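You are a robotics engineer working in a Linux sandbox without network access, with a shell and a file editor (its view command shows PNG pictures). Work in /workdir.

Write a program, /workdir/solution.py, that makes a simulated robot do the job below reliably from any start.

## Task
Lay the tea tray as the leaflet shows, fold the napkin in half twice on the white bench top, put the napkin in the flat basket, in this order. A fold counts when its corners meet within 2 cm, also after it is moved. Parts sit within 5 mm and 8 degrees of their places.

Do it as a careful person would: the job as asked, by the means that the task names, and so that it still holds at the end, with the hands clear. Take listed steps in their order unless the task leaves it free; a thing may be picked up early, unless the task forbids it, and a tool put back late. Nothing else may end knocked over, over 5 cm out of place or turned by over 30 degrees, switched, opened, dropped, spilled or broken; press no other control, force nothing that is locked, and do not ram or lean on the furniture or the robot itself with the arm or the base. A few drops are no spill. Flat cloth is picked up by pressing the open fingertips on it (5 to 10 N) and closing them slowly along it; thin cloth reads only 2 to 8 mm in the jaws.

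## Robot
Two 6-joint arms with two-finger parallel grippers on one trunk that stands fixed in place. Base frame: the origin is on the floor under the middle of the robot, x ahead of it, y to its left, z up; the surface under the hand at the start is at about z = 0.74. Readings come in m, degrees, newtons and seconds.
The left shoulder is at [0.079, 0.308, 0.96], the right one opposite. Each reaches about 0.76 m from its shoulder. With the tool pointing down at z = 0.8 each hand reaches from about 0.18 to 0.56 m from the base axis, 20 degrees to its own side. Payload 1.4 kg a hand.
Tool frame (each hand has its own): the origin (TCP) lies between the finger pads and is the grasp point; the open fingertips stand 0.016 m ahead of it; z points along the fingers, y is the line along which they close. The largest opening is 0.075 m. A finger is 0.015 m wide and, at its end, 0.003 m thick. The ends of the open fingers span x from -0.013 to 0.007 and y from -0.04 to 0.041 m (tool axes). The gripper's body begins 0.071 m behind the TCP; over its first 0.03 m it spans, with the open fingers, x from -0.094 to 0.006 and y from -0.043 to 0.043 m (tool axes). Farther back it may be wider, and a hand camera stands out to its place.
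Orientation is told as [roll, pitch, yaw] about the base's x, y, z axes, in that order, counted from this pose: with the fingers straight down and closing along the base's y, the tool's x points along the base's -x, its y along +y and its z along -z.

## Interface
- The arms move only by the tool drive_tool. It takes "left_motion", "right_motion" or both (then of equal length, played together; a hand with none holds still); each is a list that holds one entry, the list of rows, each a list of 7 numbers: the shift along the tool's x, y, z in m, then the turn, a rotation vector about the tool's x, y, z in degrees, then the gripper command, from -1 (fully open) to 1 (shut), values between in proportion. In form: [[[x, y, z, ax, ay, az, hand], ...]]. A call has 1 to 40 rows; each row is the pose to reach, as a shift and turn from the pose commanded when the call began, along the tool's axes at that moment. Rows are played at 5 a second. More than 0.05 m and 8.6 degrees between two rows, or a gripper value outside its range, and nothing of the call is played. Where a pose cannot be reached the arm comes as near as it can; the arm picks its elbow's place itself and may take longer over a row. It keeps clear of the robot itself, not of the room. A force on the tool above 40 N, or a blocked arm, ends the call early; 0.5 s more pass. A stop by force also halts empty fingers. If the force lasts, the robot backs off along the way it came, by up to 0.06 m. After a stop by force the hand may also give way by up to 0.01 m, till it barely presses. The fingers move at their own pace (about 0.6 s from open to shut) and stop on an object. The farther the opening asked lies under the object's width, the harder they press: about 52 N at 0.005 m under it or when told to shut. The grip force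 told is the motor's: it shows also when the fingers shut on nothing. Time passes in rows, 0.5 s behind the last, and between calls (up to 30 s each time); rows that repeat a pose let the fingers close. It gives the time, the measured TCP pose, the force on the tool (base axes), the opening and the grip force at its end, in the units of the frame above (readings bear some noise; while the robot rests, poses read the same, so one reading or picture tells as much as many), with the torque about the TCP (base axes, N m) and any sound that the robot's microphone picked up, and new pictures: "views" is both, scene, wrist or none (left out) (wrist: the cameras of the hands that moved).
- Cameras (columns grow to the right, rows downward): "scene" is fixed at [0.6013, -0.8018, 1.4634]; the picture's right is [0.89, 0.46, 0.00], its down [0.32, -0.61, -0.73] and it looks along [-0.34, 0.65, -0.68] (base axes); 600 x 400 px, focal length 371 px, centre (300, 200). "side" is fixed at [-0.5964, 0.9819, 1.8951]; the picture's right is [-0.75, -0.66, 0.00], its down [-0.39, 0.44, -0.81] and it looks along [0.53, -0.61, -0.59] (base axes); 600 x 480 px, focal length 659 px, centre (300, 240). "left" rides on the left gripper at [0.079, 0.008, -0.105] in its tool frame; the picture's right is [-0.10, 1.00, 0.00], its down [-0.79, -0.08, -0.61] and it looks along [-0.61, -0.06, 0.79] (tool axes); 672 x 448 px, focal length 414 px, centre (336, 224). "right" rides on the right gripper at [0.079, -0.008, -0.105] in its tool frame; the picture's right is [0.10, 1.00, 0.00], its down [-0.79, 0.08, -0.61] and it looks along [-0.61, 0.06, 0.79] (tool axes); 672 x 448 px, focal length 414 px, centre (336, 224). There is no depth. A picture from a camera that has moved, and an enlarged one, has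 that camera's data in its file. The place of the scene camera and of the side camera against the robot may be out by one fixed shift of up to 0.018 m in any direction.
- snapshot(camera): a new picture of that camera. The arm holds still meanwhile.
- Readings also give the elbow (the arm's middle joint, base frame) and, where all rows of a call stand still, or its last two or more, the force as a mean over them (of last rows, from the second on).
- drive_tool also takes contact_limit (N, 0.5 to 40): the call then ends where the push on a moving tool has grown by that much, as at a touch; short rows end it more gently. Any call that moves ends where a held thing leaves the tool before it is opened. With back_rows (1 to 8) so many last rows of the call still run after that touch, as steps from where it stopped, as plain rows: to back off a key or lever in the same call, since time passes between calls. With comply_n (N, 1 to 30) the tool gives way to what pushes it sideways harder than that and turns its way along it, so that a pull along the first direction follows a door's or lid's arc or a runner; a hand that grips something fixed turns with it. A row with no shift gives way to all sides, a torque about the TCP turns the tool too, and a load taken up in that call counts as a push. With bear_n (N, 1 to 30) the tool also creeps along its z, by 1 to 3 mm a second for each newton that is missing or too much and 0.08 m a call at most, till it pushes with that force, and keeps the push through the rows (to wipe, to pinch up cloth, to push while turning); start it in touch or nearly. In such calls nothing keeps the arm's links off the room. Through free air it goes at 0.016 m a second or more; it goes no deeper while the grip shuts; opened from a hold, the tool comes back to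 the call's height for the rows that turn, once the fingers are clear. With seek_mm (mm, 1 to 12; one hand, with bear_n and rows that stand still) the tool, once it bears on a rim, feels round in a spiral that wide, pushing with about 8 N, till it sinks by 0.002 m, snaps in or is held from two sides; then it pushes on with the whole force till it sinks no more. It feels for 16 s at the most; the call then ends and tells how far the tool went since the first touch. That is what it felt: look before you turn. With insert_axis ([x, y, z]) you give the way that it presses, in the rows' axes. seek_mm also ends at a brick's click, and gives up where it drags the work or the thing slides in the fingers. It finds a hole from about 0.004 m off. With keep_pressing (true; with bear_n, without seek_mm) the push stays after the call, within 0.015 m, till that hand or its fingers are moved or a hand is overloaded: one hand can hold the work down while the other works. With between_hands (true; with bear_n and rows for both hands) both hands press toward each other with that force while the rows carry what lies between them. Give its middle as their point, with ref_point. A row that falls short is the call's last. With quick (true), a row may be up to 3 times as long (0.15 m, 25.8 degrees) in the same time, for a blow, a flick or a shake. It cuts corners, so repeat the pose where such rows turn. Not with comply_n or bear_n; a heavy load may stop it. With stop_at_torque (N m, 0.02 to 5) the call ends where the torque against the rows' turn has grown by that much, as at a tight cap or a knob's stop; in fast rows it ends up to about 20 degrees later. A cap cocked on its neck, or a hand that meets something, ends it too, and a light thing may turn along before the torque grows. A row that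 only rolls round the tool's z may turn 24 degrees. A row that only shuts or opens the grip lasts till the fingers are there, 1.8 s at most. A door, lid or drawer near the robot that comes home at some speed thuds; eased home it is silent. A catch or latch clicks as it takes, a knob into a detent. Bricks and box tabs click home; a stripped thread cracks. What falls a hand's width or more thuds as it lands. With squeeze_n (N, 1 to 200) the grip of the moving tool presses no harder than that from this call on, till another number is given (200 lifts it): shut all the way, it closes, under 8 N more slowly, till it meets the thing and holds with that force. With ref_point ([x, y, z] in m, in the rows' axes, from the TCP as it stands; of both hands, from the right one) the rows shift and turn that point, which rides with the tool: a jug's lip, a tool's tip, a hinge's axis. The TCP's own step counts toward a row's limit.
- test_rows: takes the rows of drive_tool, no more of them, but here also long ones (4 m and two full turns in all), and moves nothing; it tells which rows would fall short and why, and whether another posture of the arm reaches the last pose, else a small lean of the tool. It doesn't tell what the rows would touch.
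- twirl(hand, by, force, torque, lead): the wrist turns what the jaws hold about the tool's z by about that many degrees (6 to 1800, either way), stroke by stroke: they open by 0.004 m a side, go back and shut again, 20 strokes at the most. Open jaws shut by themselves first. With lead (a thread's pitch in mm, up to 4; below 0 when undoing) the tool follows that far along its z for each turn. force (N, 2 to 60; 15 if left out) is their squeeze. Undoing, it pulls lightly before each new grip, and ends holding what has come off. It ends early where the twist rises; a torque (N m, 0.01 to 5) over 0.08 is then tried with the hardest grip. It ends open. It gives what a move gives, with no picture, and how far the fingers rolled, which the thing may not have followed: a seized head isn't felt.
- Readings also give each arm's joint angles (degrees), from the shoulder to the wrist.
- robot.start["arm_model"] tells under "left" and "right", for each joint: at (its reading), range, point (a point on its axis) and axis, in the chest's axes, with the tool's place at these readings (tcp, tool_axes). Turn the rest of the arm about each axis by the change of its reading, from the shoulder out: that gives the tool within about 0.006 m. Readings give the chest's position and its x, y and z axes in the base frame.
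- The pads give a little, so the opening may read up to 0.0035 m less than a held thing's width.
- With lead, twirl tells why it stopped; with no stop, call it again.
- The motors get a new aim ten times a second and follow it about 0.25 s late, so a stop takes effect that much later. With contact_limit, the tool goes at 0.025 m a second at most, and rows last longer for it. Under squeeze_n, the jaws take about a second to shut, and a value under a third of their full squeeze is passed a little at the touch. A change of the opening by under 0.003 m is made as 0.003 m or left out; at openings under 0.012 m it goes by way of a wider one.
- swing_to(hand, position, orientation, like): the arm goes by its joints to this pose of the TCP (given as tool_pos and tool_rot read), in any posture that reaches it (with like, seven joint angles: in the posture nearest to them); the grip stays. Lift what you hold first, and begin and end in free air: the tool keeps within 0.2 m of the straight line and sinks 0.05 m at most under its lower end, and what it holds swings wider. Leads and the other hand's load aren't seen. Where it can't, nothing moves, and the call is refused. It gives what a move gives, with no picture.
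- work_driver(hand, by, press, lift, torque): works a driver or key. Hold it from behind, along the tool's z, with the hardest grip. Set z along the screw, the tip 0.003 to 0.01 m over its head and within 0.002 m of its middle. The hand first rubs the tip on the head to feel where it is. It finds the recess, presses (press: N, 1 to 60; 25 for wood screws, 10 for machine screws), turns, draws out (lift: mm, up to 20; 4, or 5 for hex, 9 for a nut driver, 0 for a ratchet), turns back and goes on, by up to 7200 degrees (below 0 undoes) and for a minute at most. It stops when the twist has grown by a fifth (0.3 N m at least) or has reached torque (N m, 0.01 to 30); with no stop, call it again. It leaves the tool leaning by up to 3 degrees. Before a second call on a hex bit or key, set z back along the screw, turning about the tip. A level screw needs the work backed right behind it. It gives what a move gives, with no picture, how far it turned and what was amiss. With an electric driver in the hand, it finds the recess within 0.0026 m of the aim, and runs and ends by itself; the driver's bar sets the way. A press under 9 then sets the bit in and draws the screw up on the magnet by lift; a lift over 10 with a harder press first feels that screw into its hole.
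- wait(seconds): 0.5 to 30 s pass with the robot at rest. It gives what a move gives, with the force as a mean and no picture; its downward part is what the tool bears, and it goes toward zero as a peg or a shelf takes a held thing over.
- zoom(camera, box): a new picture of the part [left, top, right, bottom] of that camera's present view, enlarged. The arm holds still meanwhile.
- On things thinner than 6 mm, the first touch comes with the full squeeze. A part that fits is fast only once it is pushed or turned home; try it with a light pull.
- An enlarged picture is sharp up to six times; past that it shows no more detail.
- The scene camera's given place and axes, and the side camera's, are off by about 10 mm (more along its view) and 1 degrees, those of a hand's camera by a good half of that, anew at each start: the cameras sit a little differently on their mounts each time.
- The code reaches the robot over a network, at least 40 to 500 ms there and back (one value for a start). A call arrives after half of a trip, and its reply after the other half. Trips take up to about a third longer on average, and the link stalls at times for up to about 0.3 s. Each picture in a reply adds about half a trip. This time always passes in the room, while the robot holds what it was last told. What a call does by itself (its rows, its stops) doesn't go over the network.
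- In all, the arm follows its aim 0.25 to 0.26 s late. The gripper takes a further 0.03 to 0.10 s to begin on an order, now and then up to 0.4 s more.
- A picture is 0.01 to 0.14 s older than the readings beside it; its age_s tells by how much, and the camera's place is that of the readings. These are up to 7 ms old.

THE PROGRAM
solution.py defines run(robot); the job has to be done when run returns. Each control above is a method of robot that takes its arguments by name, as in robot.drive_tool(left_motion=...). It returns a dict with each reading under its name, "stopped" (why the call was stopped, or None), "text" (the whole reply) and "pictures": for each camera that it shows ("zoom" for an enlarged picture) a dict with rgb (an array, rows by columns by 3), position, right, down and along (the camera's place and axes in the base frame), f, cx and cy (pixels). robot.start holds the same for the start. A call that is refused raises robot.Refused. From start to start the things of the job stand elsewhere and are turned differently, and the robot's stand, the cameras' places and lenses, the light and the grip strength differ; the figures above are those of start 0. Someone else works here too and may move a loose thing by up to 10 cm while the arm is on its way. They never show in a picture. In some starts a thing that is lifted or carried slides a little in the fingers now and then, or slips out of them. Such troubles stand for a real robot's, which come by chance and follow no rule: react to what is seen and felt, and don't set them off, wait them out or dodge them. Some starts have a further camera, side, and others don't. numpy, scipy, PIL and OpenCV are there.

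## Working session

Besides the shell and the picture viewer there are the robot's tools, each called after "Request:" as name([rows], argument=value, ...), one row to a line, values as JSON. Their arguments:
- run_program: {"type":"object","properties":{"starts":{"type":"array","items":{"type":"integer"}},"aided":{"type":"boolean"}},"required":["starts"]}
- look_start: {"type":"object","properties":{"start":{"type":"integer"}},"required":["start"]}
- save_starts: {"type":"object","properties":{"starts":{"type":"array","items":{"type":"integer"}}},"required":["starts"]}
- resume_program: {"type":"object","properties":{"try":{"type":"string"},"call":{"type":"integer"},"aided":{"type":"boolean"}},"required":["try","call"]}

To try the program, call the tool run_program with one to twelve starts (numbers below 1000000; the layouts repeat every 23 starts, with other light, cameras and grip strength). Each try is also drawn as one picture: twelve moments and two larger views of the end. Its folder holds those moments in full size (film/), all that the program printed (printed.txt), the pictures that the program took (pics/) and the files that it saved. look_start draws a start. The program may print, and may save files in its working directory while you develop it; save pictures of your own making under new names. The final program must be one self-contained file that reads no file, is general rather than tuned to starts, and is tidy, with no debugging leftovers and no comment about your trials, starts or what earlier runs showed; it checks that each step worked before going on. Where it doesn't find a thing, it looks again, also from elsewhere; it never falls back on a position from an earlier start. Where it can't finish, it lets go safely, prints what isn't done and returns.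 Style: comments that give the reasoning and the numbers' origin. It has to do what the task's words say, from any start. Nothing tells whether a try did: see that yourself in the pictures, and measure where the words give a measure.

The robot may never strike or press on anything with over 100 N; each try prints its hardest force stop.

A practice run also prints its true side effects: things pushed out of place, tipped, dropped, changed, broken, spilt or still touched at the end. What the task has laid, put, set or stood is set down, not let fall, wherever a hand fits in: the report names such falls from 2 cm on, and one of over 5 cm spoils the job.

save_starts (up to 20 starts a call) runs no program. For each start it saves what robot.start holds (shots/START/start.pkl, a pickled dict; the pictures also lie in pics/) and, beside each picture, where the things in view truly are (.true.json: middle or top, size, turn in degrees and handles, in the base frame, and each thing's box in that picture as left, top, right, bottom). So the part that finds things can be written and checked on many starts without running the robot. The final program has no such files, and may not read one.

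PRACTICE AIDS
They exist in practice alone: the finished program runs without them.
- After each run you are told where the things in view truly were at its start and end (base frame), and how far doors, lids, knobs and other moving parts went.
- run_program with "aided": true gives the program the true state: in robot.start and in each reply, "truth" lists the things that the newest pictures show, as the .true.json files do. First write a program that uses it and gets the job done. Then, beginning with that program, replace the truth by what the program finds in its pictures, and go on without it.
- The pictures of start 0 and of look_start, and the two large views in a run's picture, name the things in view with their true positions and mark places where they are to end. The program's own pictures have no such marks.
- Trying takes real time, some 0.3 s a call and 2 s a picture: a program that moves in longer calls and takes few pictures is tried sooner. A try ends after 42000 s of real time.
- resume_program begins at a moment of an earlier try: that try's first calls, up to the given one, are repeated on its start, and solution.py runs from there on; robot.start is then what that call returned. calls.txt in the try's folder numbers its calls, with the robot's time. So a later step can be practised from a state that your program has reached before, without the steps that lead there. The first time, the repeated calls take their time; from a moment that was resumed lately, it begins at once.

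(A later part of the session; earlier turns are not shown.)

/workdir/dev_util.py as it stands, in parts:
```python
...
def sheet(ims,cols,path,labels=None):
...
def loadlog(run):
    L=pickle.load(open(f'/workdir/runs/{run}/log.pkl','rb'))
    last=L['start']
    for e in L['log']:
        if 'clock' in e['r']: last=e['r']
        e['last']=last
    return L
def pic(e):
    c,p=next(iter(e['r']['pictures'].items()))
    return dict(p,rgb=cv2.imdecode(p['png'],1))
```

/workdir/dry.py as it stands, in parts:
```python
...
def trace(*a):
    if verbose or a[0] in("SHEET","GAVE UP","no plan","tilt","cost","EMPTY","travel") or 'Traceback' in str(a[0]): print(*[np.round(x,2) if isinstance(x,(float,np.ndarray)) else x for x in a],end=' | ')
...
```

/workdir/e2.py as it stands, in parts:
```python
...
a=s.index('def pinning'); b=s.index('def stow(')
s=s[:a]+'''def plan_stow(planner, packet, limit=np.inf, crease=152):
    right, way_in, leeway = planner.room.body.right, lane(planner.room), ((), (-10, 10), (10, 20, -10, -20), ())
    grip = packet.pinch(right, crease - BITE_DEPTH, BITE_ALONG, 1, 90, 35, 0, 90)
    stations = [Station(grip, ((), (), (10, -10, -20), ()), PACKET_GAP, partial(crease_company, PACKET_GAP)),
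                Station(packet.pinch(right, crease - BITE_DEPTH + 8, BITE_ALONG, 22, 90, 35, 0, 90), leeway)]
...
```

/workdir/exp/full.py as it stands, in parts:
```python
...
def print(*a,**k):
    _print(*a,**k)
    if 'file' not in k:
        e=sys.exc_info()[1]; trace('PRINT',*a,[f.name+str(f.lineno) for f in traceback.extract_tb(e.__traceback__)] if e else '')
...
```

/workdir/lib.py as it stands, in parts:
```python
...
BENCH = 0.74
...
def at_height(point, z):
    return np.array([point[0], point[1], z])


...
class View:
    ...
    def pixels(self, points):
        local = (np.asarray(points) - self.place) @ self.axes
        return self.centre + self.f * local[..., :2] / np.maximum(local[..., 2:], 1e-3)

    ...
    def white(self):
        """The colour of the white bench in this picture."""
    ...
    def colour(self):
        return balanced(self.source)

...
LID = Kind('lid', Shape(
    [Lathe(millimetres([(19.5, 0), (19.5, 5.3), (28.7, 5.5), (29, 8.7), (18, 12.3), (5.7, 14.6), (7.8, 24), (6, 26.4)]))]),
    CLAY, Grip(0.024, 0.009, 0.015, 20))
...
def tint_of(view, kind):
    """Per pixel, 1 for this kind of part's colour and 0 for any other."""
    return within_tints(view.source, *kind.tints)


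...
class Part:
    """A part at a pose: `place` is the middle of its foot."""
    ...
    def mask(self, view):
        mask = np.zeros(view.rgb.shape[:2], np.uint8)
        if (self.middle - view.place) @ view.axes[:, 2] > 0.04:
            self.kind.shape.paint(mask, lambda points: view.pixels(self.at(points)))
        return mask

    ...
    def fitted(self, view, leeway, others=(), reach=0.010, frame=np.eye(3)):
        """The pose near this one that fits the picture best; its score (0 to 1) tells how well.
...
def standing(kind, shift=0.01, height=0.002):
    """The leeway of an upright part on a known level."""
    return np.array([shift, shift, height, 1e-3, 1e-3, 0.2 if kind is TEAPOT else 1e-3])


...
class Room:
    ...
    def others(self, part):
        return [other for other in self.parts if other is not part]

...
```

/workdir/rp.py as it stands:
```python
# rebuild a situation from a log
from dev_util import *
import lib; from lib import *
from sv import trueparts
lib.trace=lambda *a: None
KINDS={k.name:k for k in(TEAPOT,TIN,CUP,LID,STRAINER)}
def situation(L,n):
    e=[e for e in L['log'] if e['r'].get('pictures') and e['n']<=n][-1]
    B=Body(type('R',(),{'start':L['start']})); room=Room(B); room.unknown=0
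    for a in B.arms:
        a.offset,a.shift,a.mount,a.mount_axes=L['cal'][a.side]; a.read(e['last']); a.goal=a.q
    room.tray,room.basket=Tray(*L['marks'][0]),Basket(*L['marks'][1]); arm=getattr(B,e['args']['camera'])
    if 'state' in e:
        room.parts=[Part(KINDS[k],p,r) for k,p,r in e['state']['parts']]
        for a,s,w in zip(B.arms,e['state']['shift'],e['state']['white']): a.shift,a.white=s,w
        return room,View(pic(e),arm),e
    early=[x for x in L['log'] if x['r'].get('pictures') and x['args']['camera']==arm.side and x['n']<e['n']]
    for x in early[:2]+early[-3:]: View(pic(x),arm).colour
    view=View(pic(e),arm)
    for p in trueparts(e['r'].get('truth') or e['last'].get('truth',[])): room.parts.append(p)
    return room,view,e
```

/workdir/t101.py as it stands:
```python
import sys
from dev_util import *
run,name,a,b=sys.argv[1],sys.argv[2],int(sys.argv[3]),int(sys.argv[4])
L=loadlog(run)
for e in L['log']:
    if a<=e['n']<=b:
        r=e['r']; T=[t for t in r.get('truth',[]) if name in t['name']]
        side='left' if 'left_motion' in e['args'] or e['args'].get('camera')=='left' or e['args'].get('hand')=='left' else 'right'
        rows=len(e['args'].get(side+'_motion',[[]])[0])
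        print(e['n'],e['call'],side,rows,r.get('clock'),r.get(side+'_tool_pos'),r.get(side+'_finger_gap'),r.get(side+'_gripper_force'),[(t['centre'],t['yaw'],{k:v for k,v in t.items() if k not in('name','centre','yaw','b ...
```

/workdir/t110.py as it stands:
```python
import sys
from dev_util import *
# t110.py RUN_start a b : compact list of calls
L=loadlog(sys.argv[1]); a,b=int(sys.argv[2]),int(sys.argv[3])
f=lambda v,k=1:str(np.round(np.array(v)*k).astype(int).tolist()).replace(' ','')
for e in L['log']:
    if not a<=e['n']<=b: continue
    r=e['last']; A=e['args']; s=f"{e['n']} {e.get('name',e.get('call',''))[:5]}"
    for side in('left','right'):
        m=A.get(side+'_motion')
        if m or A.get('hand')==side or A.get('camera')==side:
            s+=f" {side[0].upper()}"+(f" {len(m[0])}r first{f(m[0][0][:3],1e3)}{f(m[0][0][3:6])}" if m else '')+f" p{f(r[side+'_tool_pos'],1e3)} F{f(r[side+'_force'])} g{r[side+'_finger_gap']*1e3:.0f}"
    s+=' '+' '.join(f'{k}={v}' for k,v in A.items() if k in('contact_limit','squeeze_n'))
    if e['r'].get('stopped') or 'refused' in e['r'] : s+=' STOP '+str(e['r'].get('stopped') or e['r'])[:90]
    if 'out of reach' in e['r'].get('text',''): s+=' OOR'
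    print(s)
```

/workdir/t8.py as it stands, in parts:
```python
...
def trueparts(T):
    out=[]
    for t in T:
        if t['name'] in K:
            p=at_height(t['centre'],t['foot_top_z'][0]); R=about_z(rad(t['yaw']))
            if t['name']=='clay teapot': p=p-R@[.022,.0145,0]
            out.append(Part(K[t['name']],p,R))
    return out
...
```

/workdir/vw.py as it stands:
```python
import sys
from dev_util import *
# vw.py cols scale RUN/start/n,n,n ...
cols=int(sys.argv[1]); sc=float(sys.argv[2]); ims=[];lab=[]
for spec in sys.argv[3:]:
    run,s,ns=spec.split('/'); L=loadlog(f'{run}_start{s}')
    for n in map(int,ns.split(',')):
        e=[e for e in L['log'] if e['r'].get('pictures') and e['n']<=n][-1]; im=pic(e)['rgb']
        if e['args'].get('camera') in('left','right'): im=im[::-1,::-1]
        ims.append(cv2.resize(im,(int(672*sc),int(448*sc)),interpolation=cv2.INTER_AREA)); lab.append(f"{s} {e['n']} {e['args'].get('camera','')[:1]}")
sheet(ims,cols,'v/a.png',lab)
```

```bash
cd /workdir; python3 t101.py 044_start244 lid 178 282 | grep -v "\[\] None" | awk '{print}' | cut -c1-170 | grep -E "snapshot" | head -30; python3 vw.py 4 0.62 044/244/183,193,199,205,222,228,248,258,264 044/247/318,322,346
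```

```text
180 snapshot left 0 None None None None [([0.582, -0.125, 0.753], 14.0, {'tilt': 0, 'foot_top_z': [0.74, 0.767]})] None []
183 snapshot right 0 None None None None [([0.582, -0.125, 0.753], 14.0, {'tilt': 0, 'foot_top_z': [0.74, 0.767]})] None []
190 snapshot left 0 None None None None [([0.582, -0.125, 0.753], 14.0, {'tilt': 0, 'foot_top_z': [0.74, 0.767]})] None []
193 snapshot right 0 None None None None [([0.582, -0.125, 0.753], 14.0, {'tilt': 0, 'foot_top_z': [0.74, 0.767]})] None []
196 snapshot left 0 None None None None [([0.582, -0.125, 0.753], 14.0, {'tilt': 0, 'foot_top_z': [0.74, 0.767]})] None []
199 snapshot right 0 None None None None [([0.582, -0.125, 0.753], 14.0, {'tilt': 0, 'foot_top_z': [0.74, 0.767]})] None []
201 snapshot right 0 None None None None [([0.582, -0.125, 0.753], 14.0, {'tilt': 0, 'foot_top_z': [0.74, 0.767]})] None []
205 snapshot right 0 None None None None [([0.582, -0.125, 0.753], 14.0, {'tilt': 0, 'foot_top_z': [0.74, 0.767]})] None []
219 snapshot left 0 None None None None [([0.585, -0.123, 0.753], 15.0, {'tilt': 0, 'foot_top_z': [0.74, 0.767]})] None []
222 snapshot right 0 None None None None [([0.585, -0.123, 0.753], 15.0, {'tilt': 0, 'foot_top_z': [0.74, 0.767]})] None []
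225 snapshot left 0 None None None None [([0.585, -0.123, 0.753], 15.0, {'tilt': 0, 'foot_top_z': [0.74, 0.767]})] None []
228 snapshot right 0 None None None None [([0.585, -0.123, 0.753], 15.0, {'tilt': 0, 'foot_top_z': [0.74, 0.767]})] None []
235 snapshot left 0 None None None None [([0.627, -0.199, 0.753], 19.0, {'tilt': 0, 'foot_top_z': [0.74, 0.767]})] None []
238 snapshot right 0 None None None None [([0.627, -0.199, 0.753], 19.0, {'tilt': 0, 'foot_top_z': [0.74, 0.767]})] None []
240 snapshot right 0 None None None None [([0.627, -0.199, 0.753], 19.0, {'tilt': 0, 'foot_top_z': [0.74, 0.767]})] None []
242 snapshot right 0 None None None None [([0.627, -0.199, 0.753], 19.0, {'tilt': 0, 'foot_top_z': [0.74, 0.767]})] None []
245 snapshot left 0 None None None None [([0.627, -0.199, 0.753], 19.0, {'tilt': 0, 'foot_top_z': [0.74, 0.767]})] None []
248 snapshot right 0 None None None None [([0.627, -0.199, 0.753], 19.0, {'tilt': 0, 'foot_top_z': [0.74, 0.767]})] None []
255 snapshot left 0 None None None None [([0.627, -0.199, 0.753], 19.0, {'tilt': 0, 'foot_top_z': [0.74, 0.767]})] None []
258 snapshot right 0 None None None None [([0.627, -0.199, 0.753], 19.0, {'tilt': 0, 'foot_top_z': [0.74, 0.767]})] None []
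261 snapshot left 0 None None None None [([0.627, -0.199, 0.753], 19.0, {'tilt': 0, 'foot_top_z': [0.74, 0.767]})] None []
264 snapshot right 0 None None None None [([0.627, -0.199, 0.753], 19.0, {'tilt': 0, 'foot_top_z': [0.74, 0.767]})] None []
271 snapshot left 0 None None None None [([0.627, -0.199, 0.753], 19.0, {'tilt': 0, 'foot_top_z': [0.74, 0.767]})] None []
274 snapshot right 0 None None None None [([0.627, -0.199, 0.753], 19.0, {'tilt': 0, 'foot_top_z': [0.74, 0.767]})] None []
277 snapshot left 0 None None None None [([0.627, -0.199, 0.753], 19.0, {'tilt': 0, 'foot_top_z': [0.74, 0.767]})] None []
280 snapshot right 0 None None None None [([0.627, -0.199, 0.753], 19.0, {'tilt': 0, 'foot_top_z': [0.74, 0.767]})] None []
```

View /workdir/v/a.png

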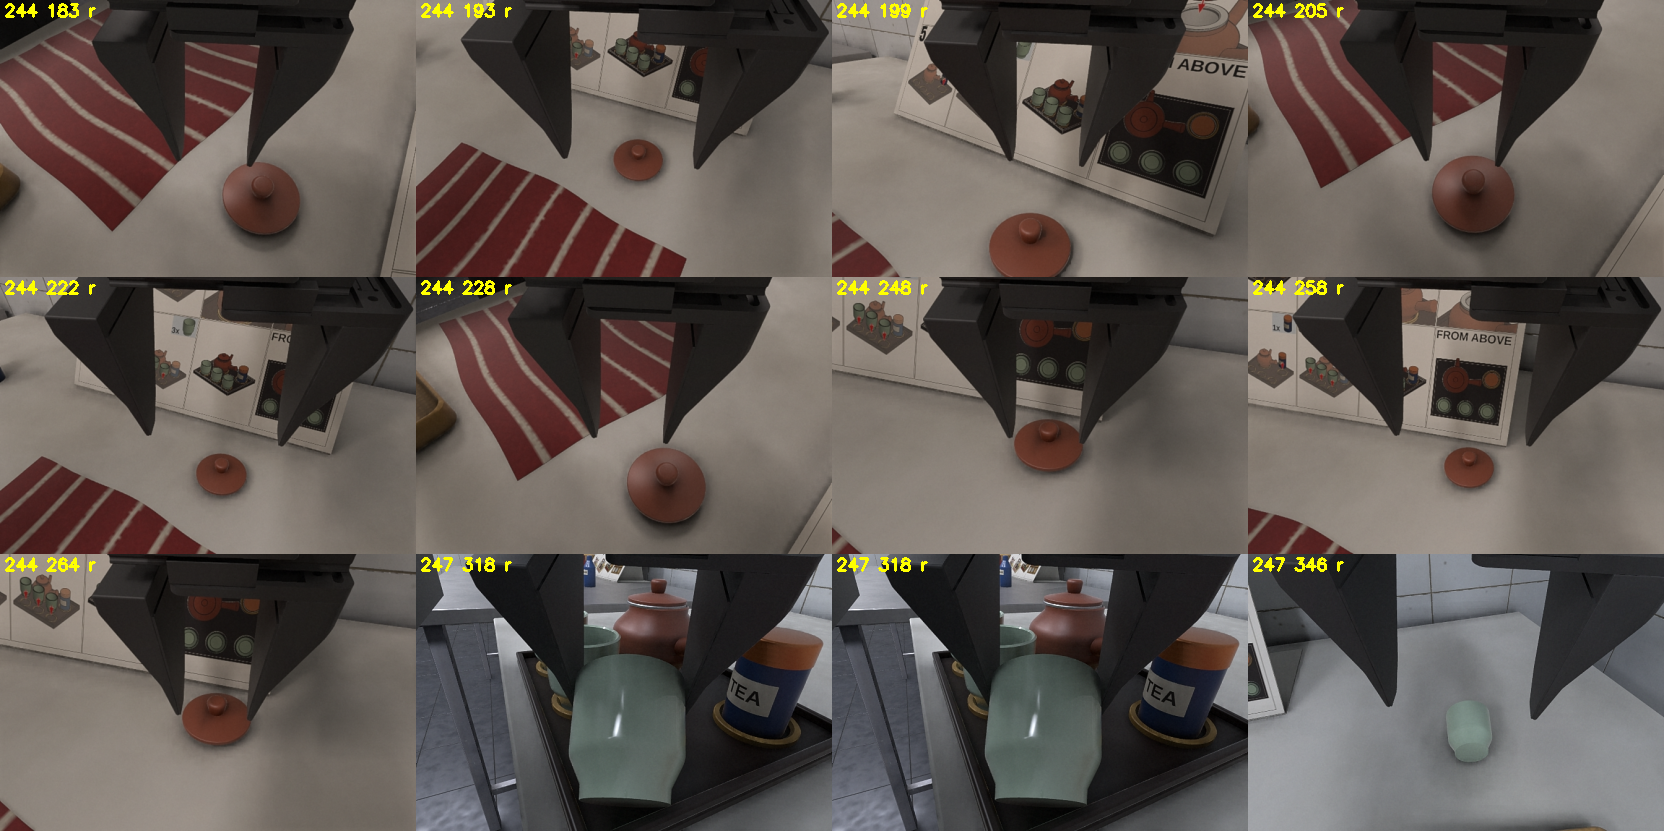

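```bash
cd /workdir; cat src/*.py > lib.py; sed -n '1,133p' src/30_view.py | head -140; cat > t111.py <<'E'
from rp import *
L=loadlog('044_start244'); ims=[]
for n in (183,193,199,205,228,248,264,280):
    room,view,e=situation(L,n)
    lid=[p for p in room.parts if p.kind is LID][0]
    T=[t for t in e['r']['truth'] if 'lid' in t['name']][0]
    true=Part(LID,at_height(np.array(T['centre']),BENCH))
    s=true.fitted(view,standing(LID,.012,.004),room.others(lid),reach=.012)
    m=s.mask(view)>0; c=view.colour[m]; sh=-np.diff(c,axis=1)/c.max(axis=1,keepdims=True)
    print(n,'state',(lid.place-true.place).round(3),'fit from truth',round(s.score,2),((s.place-true.place)*1e3).round(1),'fill',tint_of(view,LID)[m].mean().round(2),np.percentile(sh,[10,50,90],axis=0).T.round(2).tolist(),view.arm.white.round())
    im=view.rgb.copy(); cv2.drawContours(im,cv2.findContours(lid.mask(view),cv2.RETR_EXTERNAL,1)[0],-1,(0,255,0),1); cv2.drawContours(im,cv2.findContours(true.mask(view),cv2.RETR_EXTERNAL,1)[0],-1,(0,255,255),1)
    im[tint_of(view,LID)>.5,2]=255
    ims.append(cv2.resize(im[::-1,::-1],None,fx=.6,fy=.6))
sheet(ims,4,'v/a.png')
E
python3 t111.py
```

```text
# ---------------------------------------------------------------- pictures

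class View:
    """A hand camera's picture; its pose follows the arm's calibration."""

    def __init__(self, picture, arm):
        self.rgb = np.asarray(picture['rgb'])[..., :3]
        self.f, self.centre = picture['f'], np.array([picture['cx'], picture['cy']])
        self.size = np.array(self.rgb.shape[1::-1])
        self.place = np.array(picture['position'], float)
        self.axes = squared_up(np.array([picture['right'], picture['down'], picture['along']]).T)
        self.arm, self.source = arm, self
        tool = self.axes @ turn(MOUNTS[arm.side][1]).T
        self.q, self.gap = arm.joints_read_at(self.place - tool @ MOUNTS[arm.side][0], tool), arm.gap
        self.recalibrate()

    def recalibrate(self):
        place, axes = self.arm.pose(self.q)
        self.place, self.axes = place + axes @ self.arm.mount, axes @ self.arm.mount_axes

    def moved(self, place, axes):
        """The same picture, taken for one from another camera pose."""
        other = copy(self)
        other.place, other.axes = place, axes
        return other

    def without(self, parts, margin=6):
        """The same picture with these parts, and so many pixels round them, counted as hidden."""
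        other = self.moved(self.place, self.axes)
        other.clear = self.clear.copy()
        for part in parts:
            other.clear[cv2.dilate(part.mask(self), np.ones((2 * margin + 1,) * 2)) > 0] = 0
        return other

    def changed(self, change):
        return self.moved(self.place + change[:3], turn(change[3:]) @ self.axes)

    def pixels(self, points):
        local = (np.asarray(points) - self.place) @ self.axes
        return self.centre + self.f * local[..., :2] / np.maximum(local[..., 2:], 1e-3)

    def edge(self, points, ways, outward):
        """Pixels of points on edges that run along `ways`, and the edges' outward normals in the picture."""
        pixels = self.pixels(points)
        normals = unit(self.pixels(points + 1e-4 * ways) - pixels + 1e-12)[:, ::-1] * [1, -1]
        return pixels, normals * np.sign(((self.pixels(points + 1e-4 * outward) - pixels) * normals).sum(axis=1))[:, None]

    def rays(self, pixels):
        local = (np.asarray(pixels, float) - self.centre) / self.f
        return np.concatenate([local, np.ones_like(local[..., :1])], axis=-1) @ self.axes.T

    def on_level(self, pixels, z):
        rays = self.rays(pixels)
        return self.place + rays * (z - self.place[2]) / np.minimum(rays[..., 2:], -1e-3)

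    def inside(self, pixels, margin=2):
        return ((pixels > margin) & (pixels < self.size - margin)).all(axis=-1)

    @cached_property
    def clear(self):
        """1 where the picture shows the room, 0 where the camera's own gripper is in the way."""
        mask = np.ones(self.rgb.shape[:2], np.uint8)
        outlines = finger_pixels(self, self.arm.mount, self.arm.mount_axes, FINGER_SHADOW)
        for outline in outlines:
            cv2.fillPoly(mask, [np.round(outline).astype(np.int32)], 0)
        mask[int(outlines[:, 0, 1].min()) - 45:] = 0
        return cv2.erode(mask, np.ones((5, 5), np.uint8)).astype(np.float32)

    def shows(self, pixels, margin=2):
        return self.inside(pixels, margin) & (sample(self.clear, pixels) > 0.99)

    @cached_property
    def white(self):
        """The colour of the white bench in this picture."""
        pixels = grid_over([2, 2], self.size, 4)
        spots = self.on_level(pixels, BENCH)
        on_bench = (spots[..., 0] > 0.2) & (spots[..., 0] < 0.85) & (abs(spots[..., 1]) < 0.75) & self.shows(pixels)
        some = sample(self.rgb, pixels)[on_bench].astype(np.float32) + 2
        grey = some[(some.min(axis=1) > 0.8 * some.max(axis=1)) & (some[:, 1] > 0.45 * self.arm.white[1])]
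        if len(grey) > 500:
            # Where the bench is overexposed it tells nothing of the cast, which then stays as it was.
            bench = grey[grey[:, 1] >= np.percentile(grey[:, 1], 50)]
            unclipped = bench[bench.max(axis=1) < 252]
            cast = np.median(unclipped, axis=0) if len(unclipped) > 200 else self.arm.white
            self.arm.white = cast * np.median(bench[:, 1]) / cast[1]
        return self.arm.white

    @property
    def colour(self):
        return balanced(self.source)

    def from_above(self, image, grid, z):
        """An image of this view, redrawn on a grid of places (..., 2) at height z; 0 where unseen."""
        pixels = self.pixels(np.concatenate([grid, np.full(grid.shape[:-1] + (1,), z)], axis=-1))
        return sample(image * self.clear, pixels) * self.inside(pixels)


@lru_cache(maxsize=3)
def balanced(view):
    """A picture with its cast and exposure taken out: the white bench is about (1, 1, 1)."""
    return np.minimum((view.rgb.astype(np.float32) + 2) / view.white, 257 / view.white.max())


def grid_over(low, high, step):
    return np.stack(np.meshgrid(np.arange(low[0], high[0], step), np.arange(low[1], high[1], step),
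                                indexing='ij'), axis=-1)


def ramp(values, zero, one):
    return np.clip((values - zero) / (one - zero), 0, 1).astype(np.float32)


def sample(image, pixels):
    """Image values at sub-pixel places; the last axis is the colour, if there is one."""
    where = np.asarray(pixels, np.float32).reshape(-1, pixels.shape[-2], 2) - 0.5
    values = cv2.remap(image, where, None, cv2.INTER_LINEAR, borderMode=cv2.BORDER_REPLICATE)
    return values.reshape(pixels.shape[:-1] + image.shape[2:])


def peak_of(curves):
    """Sub-sample place and height of each row's highest point."""
    rows = np.arange(len(curves))
    best = curves[:, 1:-1].argmax(axis=1) + 1
    a, b, c = curves[rows, best - 1], curves[rows, best], curves[rows, best + 1]
    return best + np.clip(0.5 * (a - c) / np.minimum(a - 2 * b + c, -1e-9), -0.5, 0.5), b


def across(pixels, normals, reach):
    """Half-pixel steps along the normals, and the places that they lead to."""
    steps = np.arange(-reach, reach + 0.25, 0.5)
    return steps, pixels[:, None] + normals[:, None] * steps[:, None]


183 state [-0.001  0.003  0.   ] fit from truth 0.0 [0. 0. 0.] fill 0.05 [[-0.01, -0.0, 0.21], [-0.01, -0.0, 0.01]] [138. 128. 119.]
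193 state [-0.001  0.003  0.   ] fit from truth 0.0 [0. 0. 0.] fill 0.2 [[-0.01, 0.0, 0.39], [-0.01, -0.0, 0.09]] [138. 129. 120.]
199 state [0.034 0.014 0.   ] fit from truth 1.0 [ 3.5  4.4 -3.2] fill 0.96 [[0.35, 0.39, 0.42], [0.07, 0.09, 0.11]] [148. 139. 129.]
205 state [ 0.008  0.009 -0.   ] fit from truth 0.98 [ 9.   9.7 -1.6] fill 0.64 [[0.21, 0.32, 0.39], [0.01, 0.06, 0.1]] [130. 121. 112.]
228 state [0.004 0.005 0.   ] fit from truth 0.0 [0. 0. 0.] fill 0.11 [[-0.01, -0.0, 0.3], [-0.01, -0.0, 0.05]] [138. 128. 119.]
248 state [0.005 0.005 0.   ] fit from truth 0.0 [0. 0. 0.] fill 0.0 [[-0.01, -0.0, 0.01], [-0.01, -0.0, 0.01]] [141. 132. 124.]
264 state [0.006 0.005 0.   ] fit from truth 0.0 [0. 0. 0.] fill 0.0 [[-0.0, 0.01, 0.02], [-0.02, -0.01, 0.0]] [144. 136. 127.]
280 state [0.006 0.006 0.   ] fit from truth 0.0 [0. 0. 0.] fill 0.0 [[-0.01, -0.0, 0.01], [-0.01, -0.0, 0.01]] [143. 134. 126.]
```

View /workdir/v/a.png

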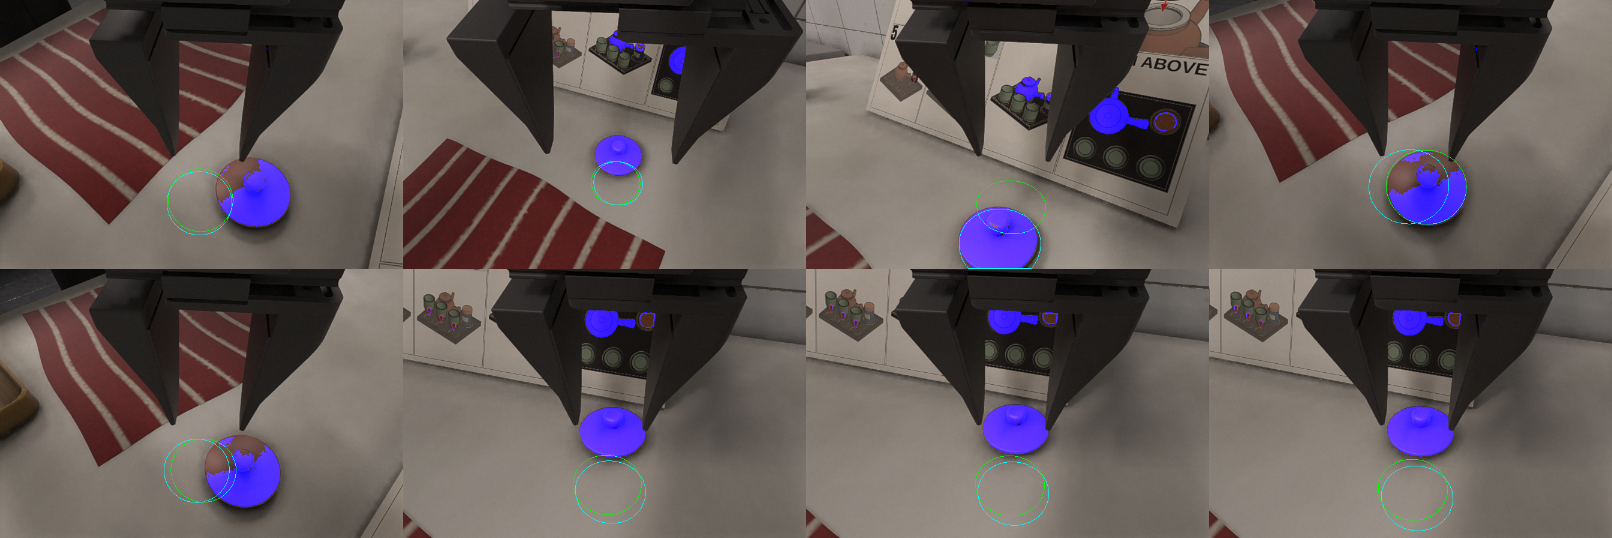

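```bash
cd /workdir; cat > t111.py <<'E'
from rp import *
L=loadlog('044_start244')
print(np.degrees(L['cal']['right'][0]).round(1),L['cal']['right'][1])
for n in (183,193,199,201,205,222,228,238,248,258,264,280):
    room,view,e=situation(L,n); p=pic(e); r=e['last']
    print(n,np.round(p['position'],3),view.place.round(3),np.degrees(view.q).round(0),r['right_joint angles'],r['right_force'],p.get('age_s'))
E
python3 t111.py; python3 t110.py 044_start244 181 184; python3 t110.py 044_start244 243 265; sed -n '1,/===== tray/p' runs/044_start244/trace.txt | cut -c1-150
```

```text
[ 0.7 -1.3 -0.   8.7  0.2 -4.5] [ 0.036  0.    -0.015]
183 [ 0.605 -0.193  0.964] [ 0.63  -0.195  0.961] [ 24.  64.  35.  71.  91. -91.] [24.0, 64.6, 0.0, 34.7, 71.1, 90.5, -90.8] [-11.9, -5.8, -2.1] 0.02
193 [ 0.422 -0.166  0.99 ] [ 0.432 -0.179  1.004] [20. 51. 47. 69. 90.  5.] [20.0, 51.0, 0.0, 46.5, 69.3, 89.9, 5.3] [-12.6, -3.9, -2.4] 0.034
199 [ 0.479 -0.18   0.896] [ 0.484 -0.194  0.9  ] [18. 50. 67. 32. 85. -6.] [18.0, 49.7, 0.0, 66.4, 32.4, 85.4, -5.5] [-12.1, -4.0, -0.2] 0.037
201 [ 0.624 -0.179  0.96 ] [ 0.649 -0.179  0.953] [  24.   62.   41.   69.   91. -106.] [23.9, 62.1, 0.0, 40.8, 69.1, 90.4, -105.7] [-7.0, -3.9, -0.8] 0.019
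205 [ 0.625 -0.173  0.919] [ 0.651 -0.172  0.913] [  24.   66.   42.   66.   90. -105.] [24.3, 66.1, 0.0, 41.6, 65.6, 90.2, -105.3] [-8.4, -3.4, -0.2] 0.02
222 [ 0.405 -0.169  0.974] [ 0.412 -0.184  0.984] [20. 39. 70. 50. 90.  5.] [20.3, 38.6, 0.0, 69.9, 50.5, 89.8, 5.2] [-7.7, -3.3, -1.1] 0.042
228 [ 0.627 -0.177  0.968] [ 0.652 -0.176  0.96 ] [  24.   62.   39.   69.   90. -106.] [24.0, 63.0, 0.0, 37.9, 69.7, 90.3, -105.5] [-11.6, -5.6, -1.5] 0.049
238 [ 0.401 -0.172  0.974] [ 0.408 -0.186  0.984] [20. 37. 72. 50. 90.  5.] [20.2, 37.3, 0.0, 72.0, 49.5, 89.9, 5.2] [-7.9, -3.0, -1.6] 0.026
248 [ 0.5   -0.226  0.918] [ 0.505 -0.235  0.926] [10. 60. 44. 51. 89.  1.] [10.2, 60.5, 0.0, 43.1, 51.5, 88.6, 0.8] [-13.5, -2.3, -2.2] 0.043
258 [ 0.438 -0.223  0.973] [ 0.443 -0.233  0.983] [11. 43. 62. 54. 90.  5.] [11.1, 43.4, 0.0, 62.3, 53.9, 89.8, 5.1] [-10.0, -3.0, -3.0] 0.019
264 [ 0.502 -0.226  0.916] [ 0.507 -0.235  0.924] [10. 61. 43. 52. 89.  1.] [10.2, 60.3, 0.0, 42.9, 51.7, 88.6, 0.9] [-15.0, -4.0, -0.9] 0.04
280 [ 0.504 -0.225  0.918] [ 0.509 -0.233  0.926] [10. 61. 41. 52. 89.  1.] [10.3, 61.9, 0.0, 40.3, 52.8, 88.7, 0.8] [-4.6, 0.2, -0.2] 0.021
181 drive L 14r first[13,5,0][0,-1,-4] p[227,552,1021] F[0,-3,-2] g74 
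182 drive R 28r first[12,5,-5][-1,0,-4] p[582,-117,857] F[-12,-6,-2] g39 
183 snaps R p[582,-117,857] F[-12,-6,-2] g39 
184 swing L p[227,553,1022] F[0,-1,0] g74 
243 drive R 16r first[-10,-18,-13][-1,0,1] p[201,-583,1034] F[-2,5,-4] g75 
244 drive L 10r first[16,-16,0][2,1,4] p[302,285,933] F[-3,2,-1] g74 
245 snaps L p[302,285,933] F[-3,2,-1] g74 
246 drive L 10r first[14,11,-7][0,0,-4] p[226,552,1017] F[-1,-4,-3] g74 
247 drive R 16r first[8,18,-2][-1,0,-3] p[613,-196,854] F[-14,-2,-2] g39 
248 snaps R p[613,-196,854] F[-14,-2,-2] g39 
249 swing L p[227,552,1018] F[0,0,0] g74 
250 drive L 1r first[0,0,0][0,0,0] p[227,552,1018] F[1,0,1] g74 
251 swing R p[612,-196,848] F[1,1,0] g39 
252 drive R 4r first[-1,0,-10][0,-1,0] p[592,-199,882] F[14,1,1] g39 
253 drive R 15r first[9,-14,-14][1,0,3] p[201,-585,1036] F[1,-2,2] g75 
254 drive L 11r first[16,-13,-1][1,1,3] p[245,257,960] F[-2,1,-1] g74 
255 snaps L p[245,257,960] F[-2,1,-1] g74 
256 drive L 11r first[11,9,-3][1,0,-4] p[228,553,1018] F[-1,-6,-3] g74 
257 drive R 14r first[9,19,-3][-2,-1,-4] p[546,-200,902] F[-10,-3,-3] g75 
258 snaps R p[546,-200,902] F[-10,-3,-3] g75 
259 drive R 14r first[8,-17,-18][2,-1,4] p[201,-584,1032] F[0,2,-1] g75 
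260 drive L 10r first[16,-16,0][2,1,4] p[303,285,932] F[-4,0,-2] g74 
261 snaps L p[303,285,932] F[-4,0,-2] g74 
262 drive L 10r first[14,11,-7][0,0,-4] p[225,552,1019] F[-2,-5,-5] g74 
263 drive R 16r first[5,20,-2][-2,-1,-4] p[614,-196,857] F[-15,-4,-1] g39 
264 snaps R p[614,-196,857] F[-15,-4,-1] g39 
265 swing L p[225,552,1019] F[0,-1,0] g74 
0 ===== survey clock 0 real 0
25 calibrate left 7 0 [1.1,0.5,1.,0.5,0.5,1.2,0.8]
54 calibrate right 7 3 [1.1,0.6,1.6,0.9,1.5,0.9,2.,0.9,1.4,1.6]
57 LANDMARK Tray [2.7,-0.2,0.6] -0.1
57 leaflet 0.5827292 [0.665,-0.015,0.74]
57 ===== tray clock 134 real 521
```

```bash
cd /workdir; cat > t111.py <<'E'
from rp import *
L=loadlog('044_start244'); ims=[]
for n in (183,193,199,201,205,222,228,258,264):
    room,view,e=situation(L,n); im=view.rgb.copy()
    for t in e['r']['truth']:
        if 'lid' in t['name']:
            cv2.drawContours(im,cv2.findContours(Part(LID,at_height(np.array(t['centre']),BENCH)).mask(view),cv2.RETR_EXTERNAL,1)[0],-1,(0,255,255),1)
            b=t.get('box') or t.get('box_px'); print(n,t['centre'],b,view.pixels(np.array(t['centre'])).round(), [k for k in t]) 
            if b: cv2.rectangle(im,tuple(map(int,b[:2])),tuple(map(int,b[2:])),(255,255,0),1)
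        if t['name']=='napkin':
            for c in t['own_corners']: cv2.circle(im,tuple(view.pixels(np.array(c)).astype(int).tolist()),4,(0,255,0),-1)
    ims.append(cv2.resize(im[::-1,::-1],None,fx=.75,fy=.75))
sheet(ims,3,'v/a.png',[183,193,199,201,205,222,228,258,264])
E
python3 t111.py
```

```text
183 [0.582, -0.125, 0.753] None [339. 117.] ['name', 'centre', 'size', 'yaw', 'tilt', 'foot_top_z']
193 [0.582, -0.125, 0.753] None [313. 149.] ['name', 'centre', 'size', 'yaw', 'tilt', 'foot_top_z']
199 [0.582, -0.125, 0.753] None [348.  56.] ['name', 'centre', 'size', 'yaw', 'tilt', 'foot_top_z']
201 [0.582, -0.125, 0.753] None [333. 122.] ['name', 'centre', 'size', 'yaw', 'tilt', 'foot_top_z']
205 [0.582, -0.125, 0.753] None [340. 148.] ['name', 'centre', 'size', 'yaw', 'tilt', 'foot_top_z']
222 [0.585, -0.123, 0.753] None [310. 134.] ['name', 'centre', 'size', 'yaw', 'tilt', 'foot_top_z']
228 [0.585, -0.123, 0.753] None [344. 120.] ['name', 'centre', 'size', 'yaw', 'tilt', 'foot_top_z']
258 [0.627, -0.199, 0.753] None [309. 143.] ['name', 'centre', 'size', 'yaw', 'tilt', 'foot_top_z']
264 [0.627, -0.199, 0.753] None [326.  87.] ['name', 'centre', 'size', 'yaw', 'tilt', 'foot_top_z']
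```

View /workdir/v/a.png

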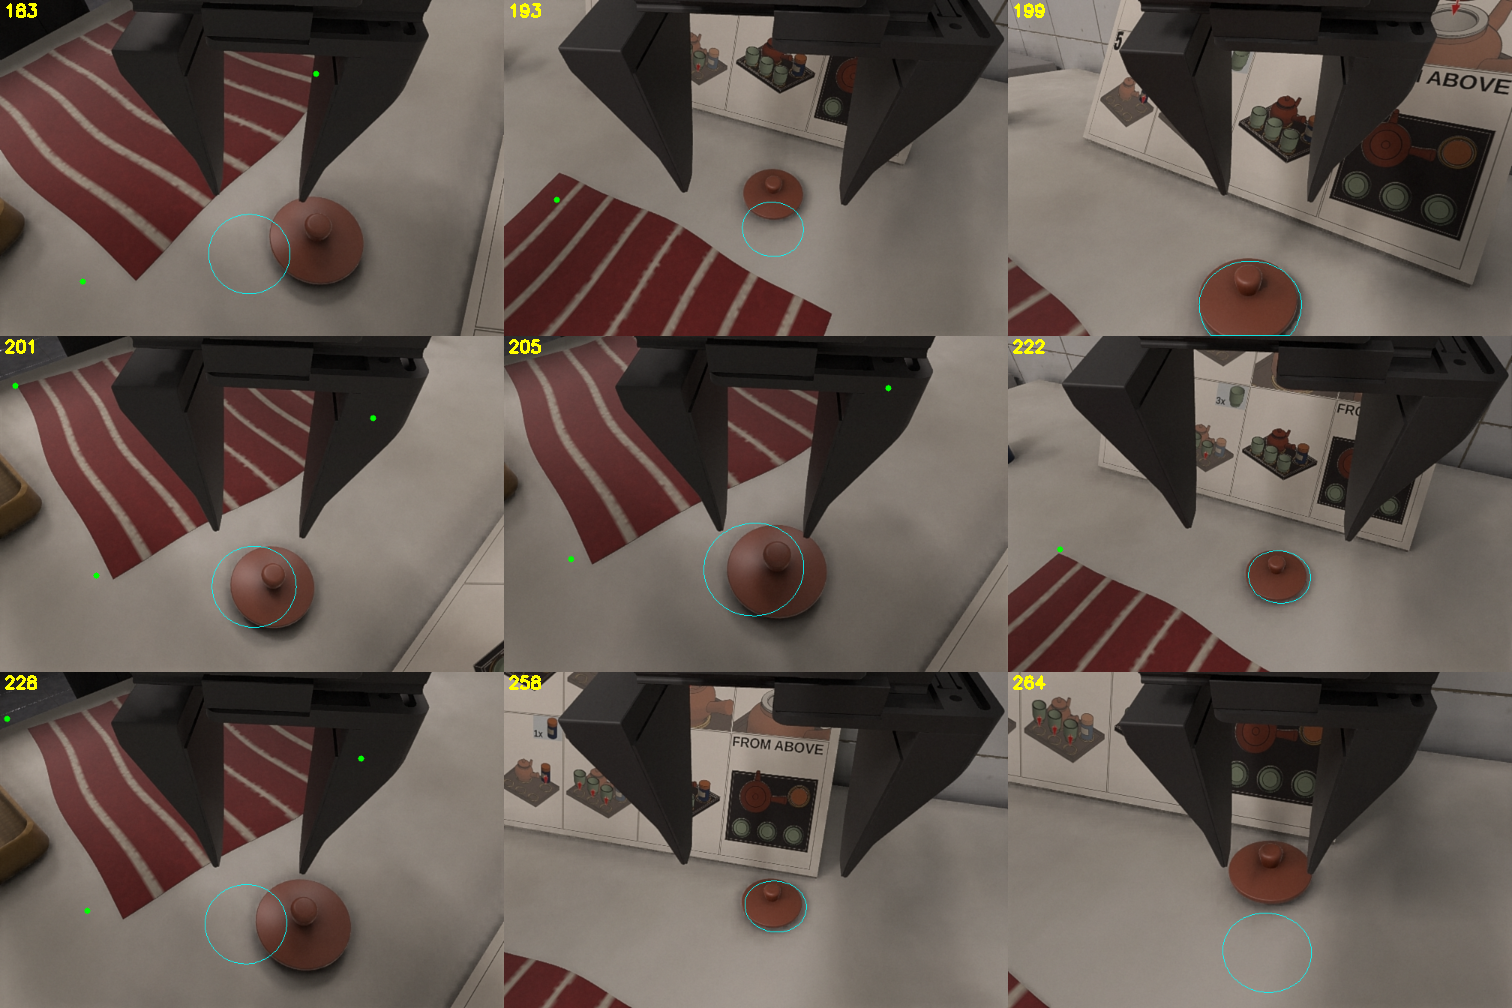

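```bash
cd /workdir; ls runs/044_start244 runs/044_start244/film | head -40; cat > t112.py <<'E'
from rp import *
import glob,re
# corrections of the hover look against truth, by elbow angle
for d in sorted(glob.glob('runs/04[124]_start*')):
    try: L=loadlog(d[5:])
    except Exception: continue
    E={e['n']:e for e in L['log']}; out=[]
    for l in open(d+'/trace.txt'):
        m=re.match(r'(\d+) look (\w+) ([\d.]+) \[(.*)\]',l)
        if m:
            v=np.array(eval(m[4])); e=E.get(int(m[1]))
            if e and e['args'].get('camera') and (np.linalg.norm(v[:2])>14 or float(m[3])<.5):
                s=e['args']['camera']; j=e['last'][s+'_joint angles']; out.append(f"{m[1]}{s[0]} {m[2]} {m[3]} {v.round().astype(int).tolist()} e{j[3]:.0f}")
    print(d[5:],'off',[np.degrees(L['cal'][s][0])[3].round(1).item() for s in('left','right')],out[:5])
E
python3 t112.py
```

```text
runs/044_start244:
calls.txt
film
film.png
log.pkl
pics
printed.txt
solution.py
trace.txt

runs/044_start244/film:
00_0s.png
01_29s.png
02_59s.png
03_82s.png
04_119s.png
05_178s.png
06_226s.png
07_268s.png
08_337s.png
09_400s.png
10_498s.png
11_568s.png
041_start101 off [-0.8, -1.4] []
041_start11 off [0.1, 3.7] ['186l tin 0.0 [0, 0, 0] e44', '194l tin 0.0 [0, 0, 0] e65']
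041_start18 off [5.7, 3.4] ['163r lid 0.35 [5, -1, -1] e52', '222r lid 0.98 [51, -14, 1] e51', '241r lid 0.98 [56, -16, 0] e45', '261r lid 0.98 [51, -14, 0] e46', '280r lid 0.97 [54, -15, 1] e52']
042_start207 off [-2.9, -0.4] []
042_start208 off [-6.6, 2.9] ['140l strainer 0.81 [2, -16, 3] e69']
042_start209 off [-2.3, 1.6] ['114l strainer 0.89 [-8, -12, 4] e72', '164l lid 0.98 [-8, -12, 4] e70']
042_start210 off [0.7, -2.6] []
042_start211 off [1.5, 5.0] []
042_start212 off [-0.9, -0.4] []
042_start213 off [-1.0, -1.1] ['112l strainer 0.88 [-7, -12, 2] e71', '148l strainer 0.2 [3, -9, 0] e122', '204l strainer 0.41 [2, 0, 1] e122', '260l strainer 0.38 [2, 0, 1] e122', '316l strainer 0.42 [2, 0, 0] e122']
042_start225 off [5.7, 3.6] []
042_start228 off [-2.5, -0.5] []
044_start230 off [-2.6, -0.5] []
044_start232 off [-2.3, 1.4] []
044_start235 off [-0.9, -0.4] []
044_start236 off [-0.9, -1.2] ['242l tin 0.39 [-1, 0, 0] e40']
044_start239 off [-0.7, -1.4] []
044_start242 off [-1.3, 3.9] []
044_start244 off [-0.2, 8.7] ['114r strainer 0.25 [34, -8, 1] e52', '124r strainer 0.79 [30, -1, 5] e50', '130r strainer 0.86 [-22, 1, -1] e62', '183r lid 0.25 [35, 29, 1] e35', '193r lid 0.48 [35, 11, 6] e46']
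044_start245 off [-3.7, 5.1] ['80l teapot 0.0 [5, 5, -1] e93', '136l teapot 0.01 [6, 8, -2] e93', '192l teapot 0.01 [6, 6, -2] e93', '248l teapot 0.01 [6, 4, -2] e93', '304l teapot 0.0 [5, 7, 0] e93']
044_start247 off [0.7, -1.1] ['91r strainer 0.31 [38, -16, -1] e62', '101r strainer 0.86 [47, -20, 1] e45', '346r cup 0.43 [10, -5, -1] e58', '412r cup 0.43 [11, -5, -2] e58', '478r cup 0.4 [10, -5, -1] e57']
044_start248 off [5.7, 3.7] ['257l cup 0.09 [24, -1, -2] e31', '267l cup 0.35 [27, -1, 8] e44']
044_start250 off [-2.3, 0.9] ['183l tin 0.49 [-2, 0, 0] e80']
044_start251 off [-2.4, -0.5] ['166r lid 0.0 [0, 0, 0] e87', '176r lid 0.0 [0, 0, 0] e104']
```

```bash
cd /workdir; cat > t113.py <<'E'
from rp import *
# t113.py cols RUN/start/n,n : pictures with true parts projected
import sys
ims=[];lab=[]
for spec in sys.argv[2:]:
    run,s,ns=spec.split('/'); L=loadlog(f'{run}_start{s}')
    for n in map(int,ns.split(',')):
        room,view,e=situation(L,n); im=view.rgb.copy(); side=view.arm.side
        for p in trueparts(e['r'].get('truth',[])): cv2.drawContours(im,cv2.findContours(p.mask(view),cv2.RETR_EXTERNAL,1)[0],-1,(0,255,255),1)
        for t in e['r'].get('truth',[]):
            if t['name']=='napkin':
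                for c in t['own_corners']: cv2.circle(im,tuple(np.clip(view.pixels(np.array(c)),-99,999).astype(int).tolist()),4,(0,255,0),-1)
        print(s,e['n'],side,np.degrees(view.q).round().astype(int).tolist(),e['last'][side+'_force'],e['last'][side+'_wrist_torque'],view.place.round(3))
        ims.append(cv2.resize(im[::-1,::-1],None,fx=.6,fy=.6)); lab.append(f'{s} {e["n"]}')
sheet(ims,int(sys.argv[1]),'v/a.png',lab)
E
python3 t113.py 4 044/247/91,101,104 044/248/254,257,267 044/244/114,124,130 041/18/222,241,261
```

```text
247 91 right [14, 57, 63, 31, 81, -12] [-6.1, -2.2, -0.2] [0.05, 0.02, 0.05] [ 0.505 -0.216  0.85 ]
247 101 right [16, 49, 45, 75, 89, 2] [-11.8, -3.7, -3.7] [-0.01, -0.05, -0.03] [ 0.418 -0.2    1.012]
247 104 left [18, 1, 111, 63, 89, 3] [-2.6, 1.7, -1.8] [-0.13, 0.0, 0.06] [0.218 0.249 1.037]
248 253 left [-6, 60, 44, 46, 84, -9] [-13.5, -2.2, -1.4] [0.02, -0.07, 0.08] [0.527 0.358 0.913]
248 257 left [-6, 74, 29, 54, 85, -9] [8.0, 0.3, -0.8] [0.01, 0.1, 0.03] [0.534 0.356 0.863]
248 267 left [-6, 61, 43, 47, 85, -9] [-14.5, -1.4, -2.1] [0.06, -0.06, 0.08] [0.529 0.359 0.909]
244 114 right [-8, 57, 51, 40, 87, -2] [-14.9, 1.9, -2.0] [0.02, -0.1, -0.07] [ 0.517 -0.367  0.91 ]
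244 124 right [-6, 47, 51, 64, 90, 5] [-1.2, 0.3, -2.3] [0.03, -0.02, -0.05] [ 0.453 -0.336  1.013]
244 130 right [-7, 53, 63, 25, 86, -1] [-10.5, 0.8, -0.7] [-0.01, -0.04, -0.07] [ 0.524 -0.366  0.886]
18 222 right [-22, 47, 52, 57, 90, -1] [7.6, -3.6, 2.2] [-0.01, 0.07, -0.1] [ 0.444 -0.457  0.971]
18 241 right [-22, 54, 46, 56, 90, -1] [-10.8, 3.5, -2.4] [-0.06, -0.07, -0.07] [ 0.462 -0.465  0.947]
18 261 right [-22, 53, 46, 56, 90, -1] [-5.0, 1.9, -1.4] [-0.06, -0.02, -0.06] [ 0.461 -0.464  0.947]
```

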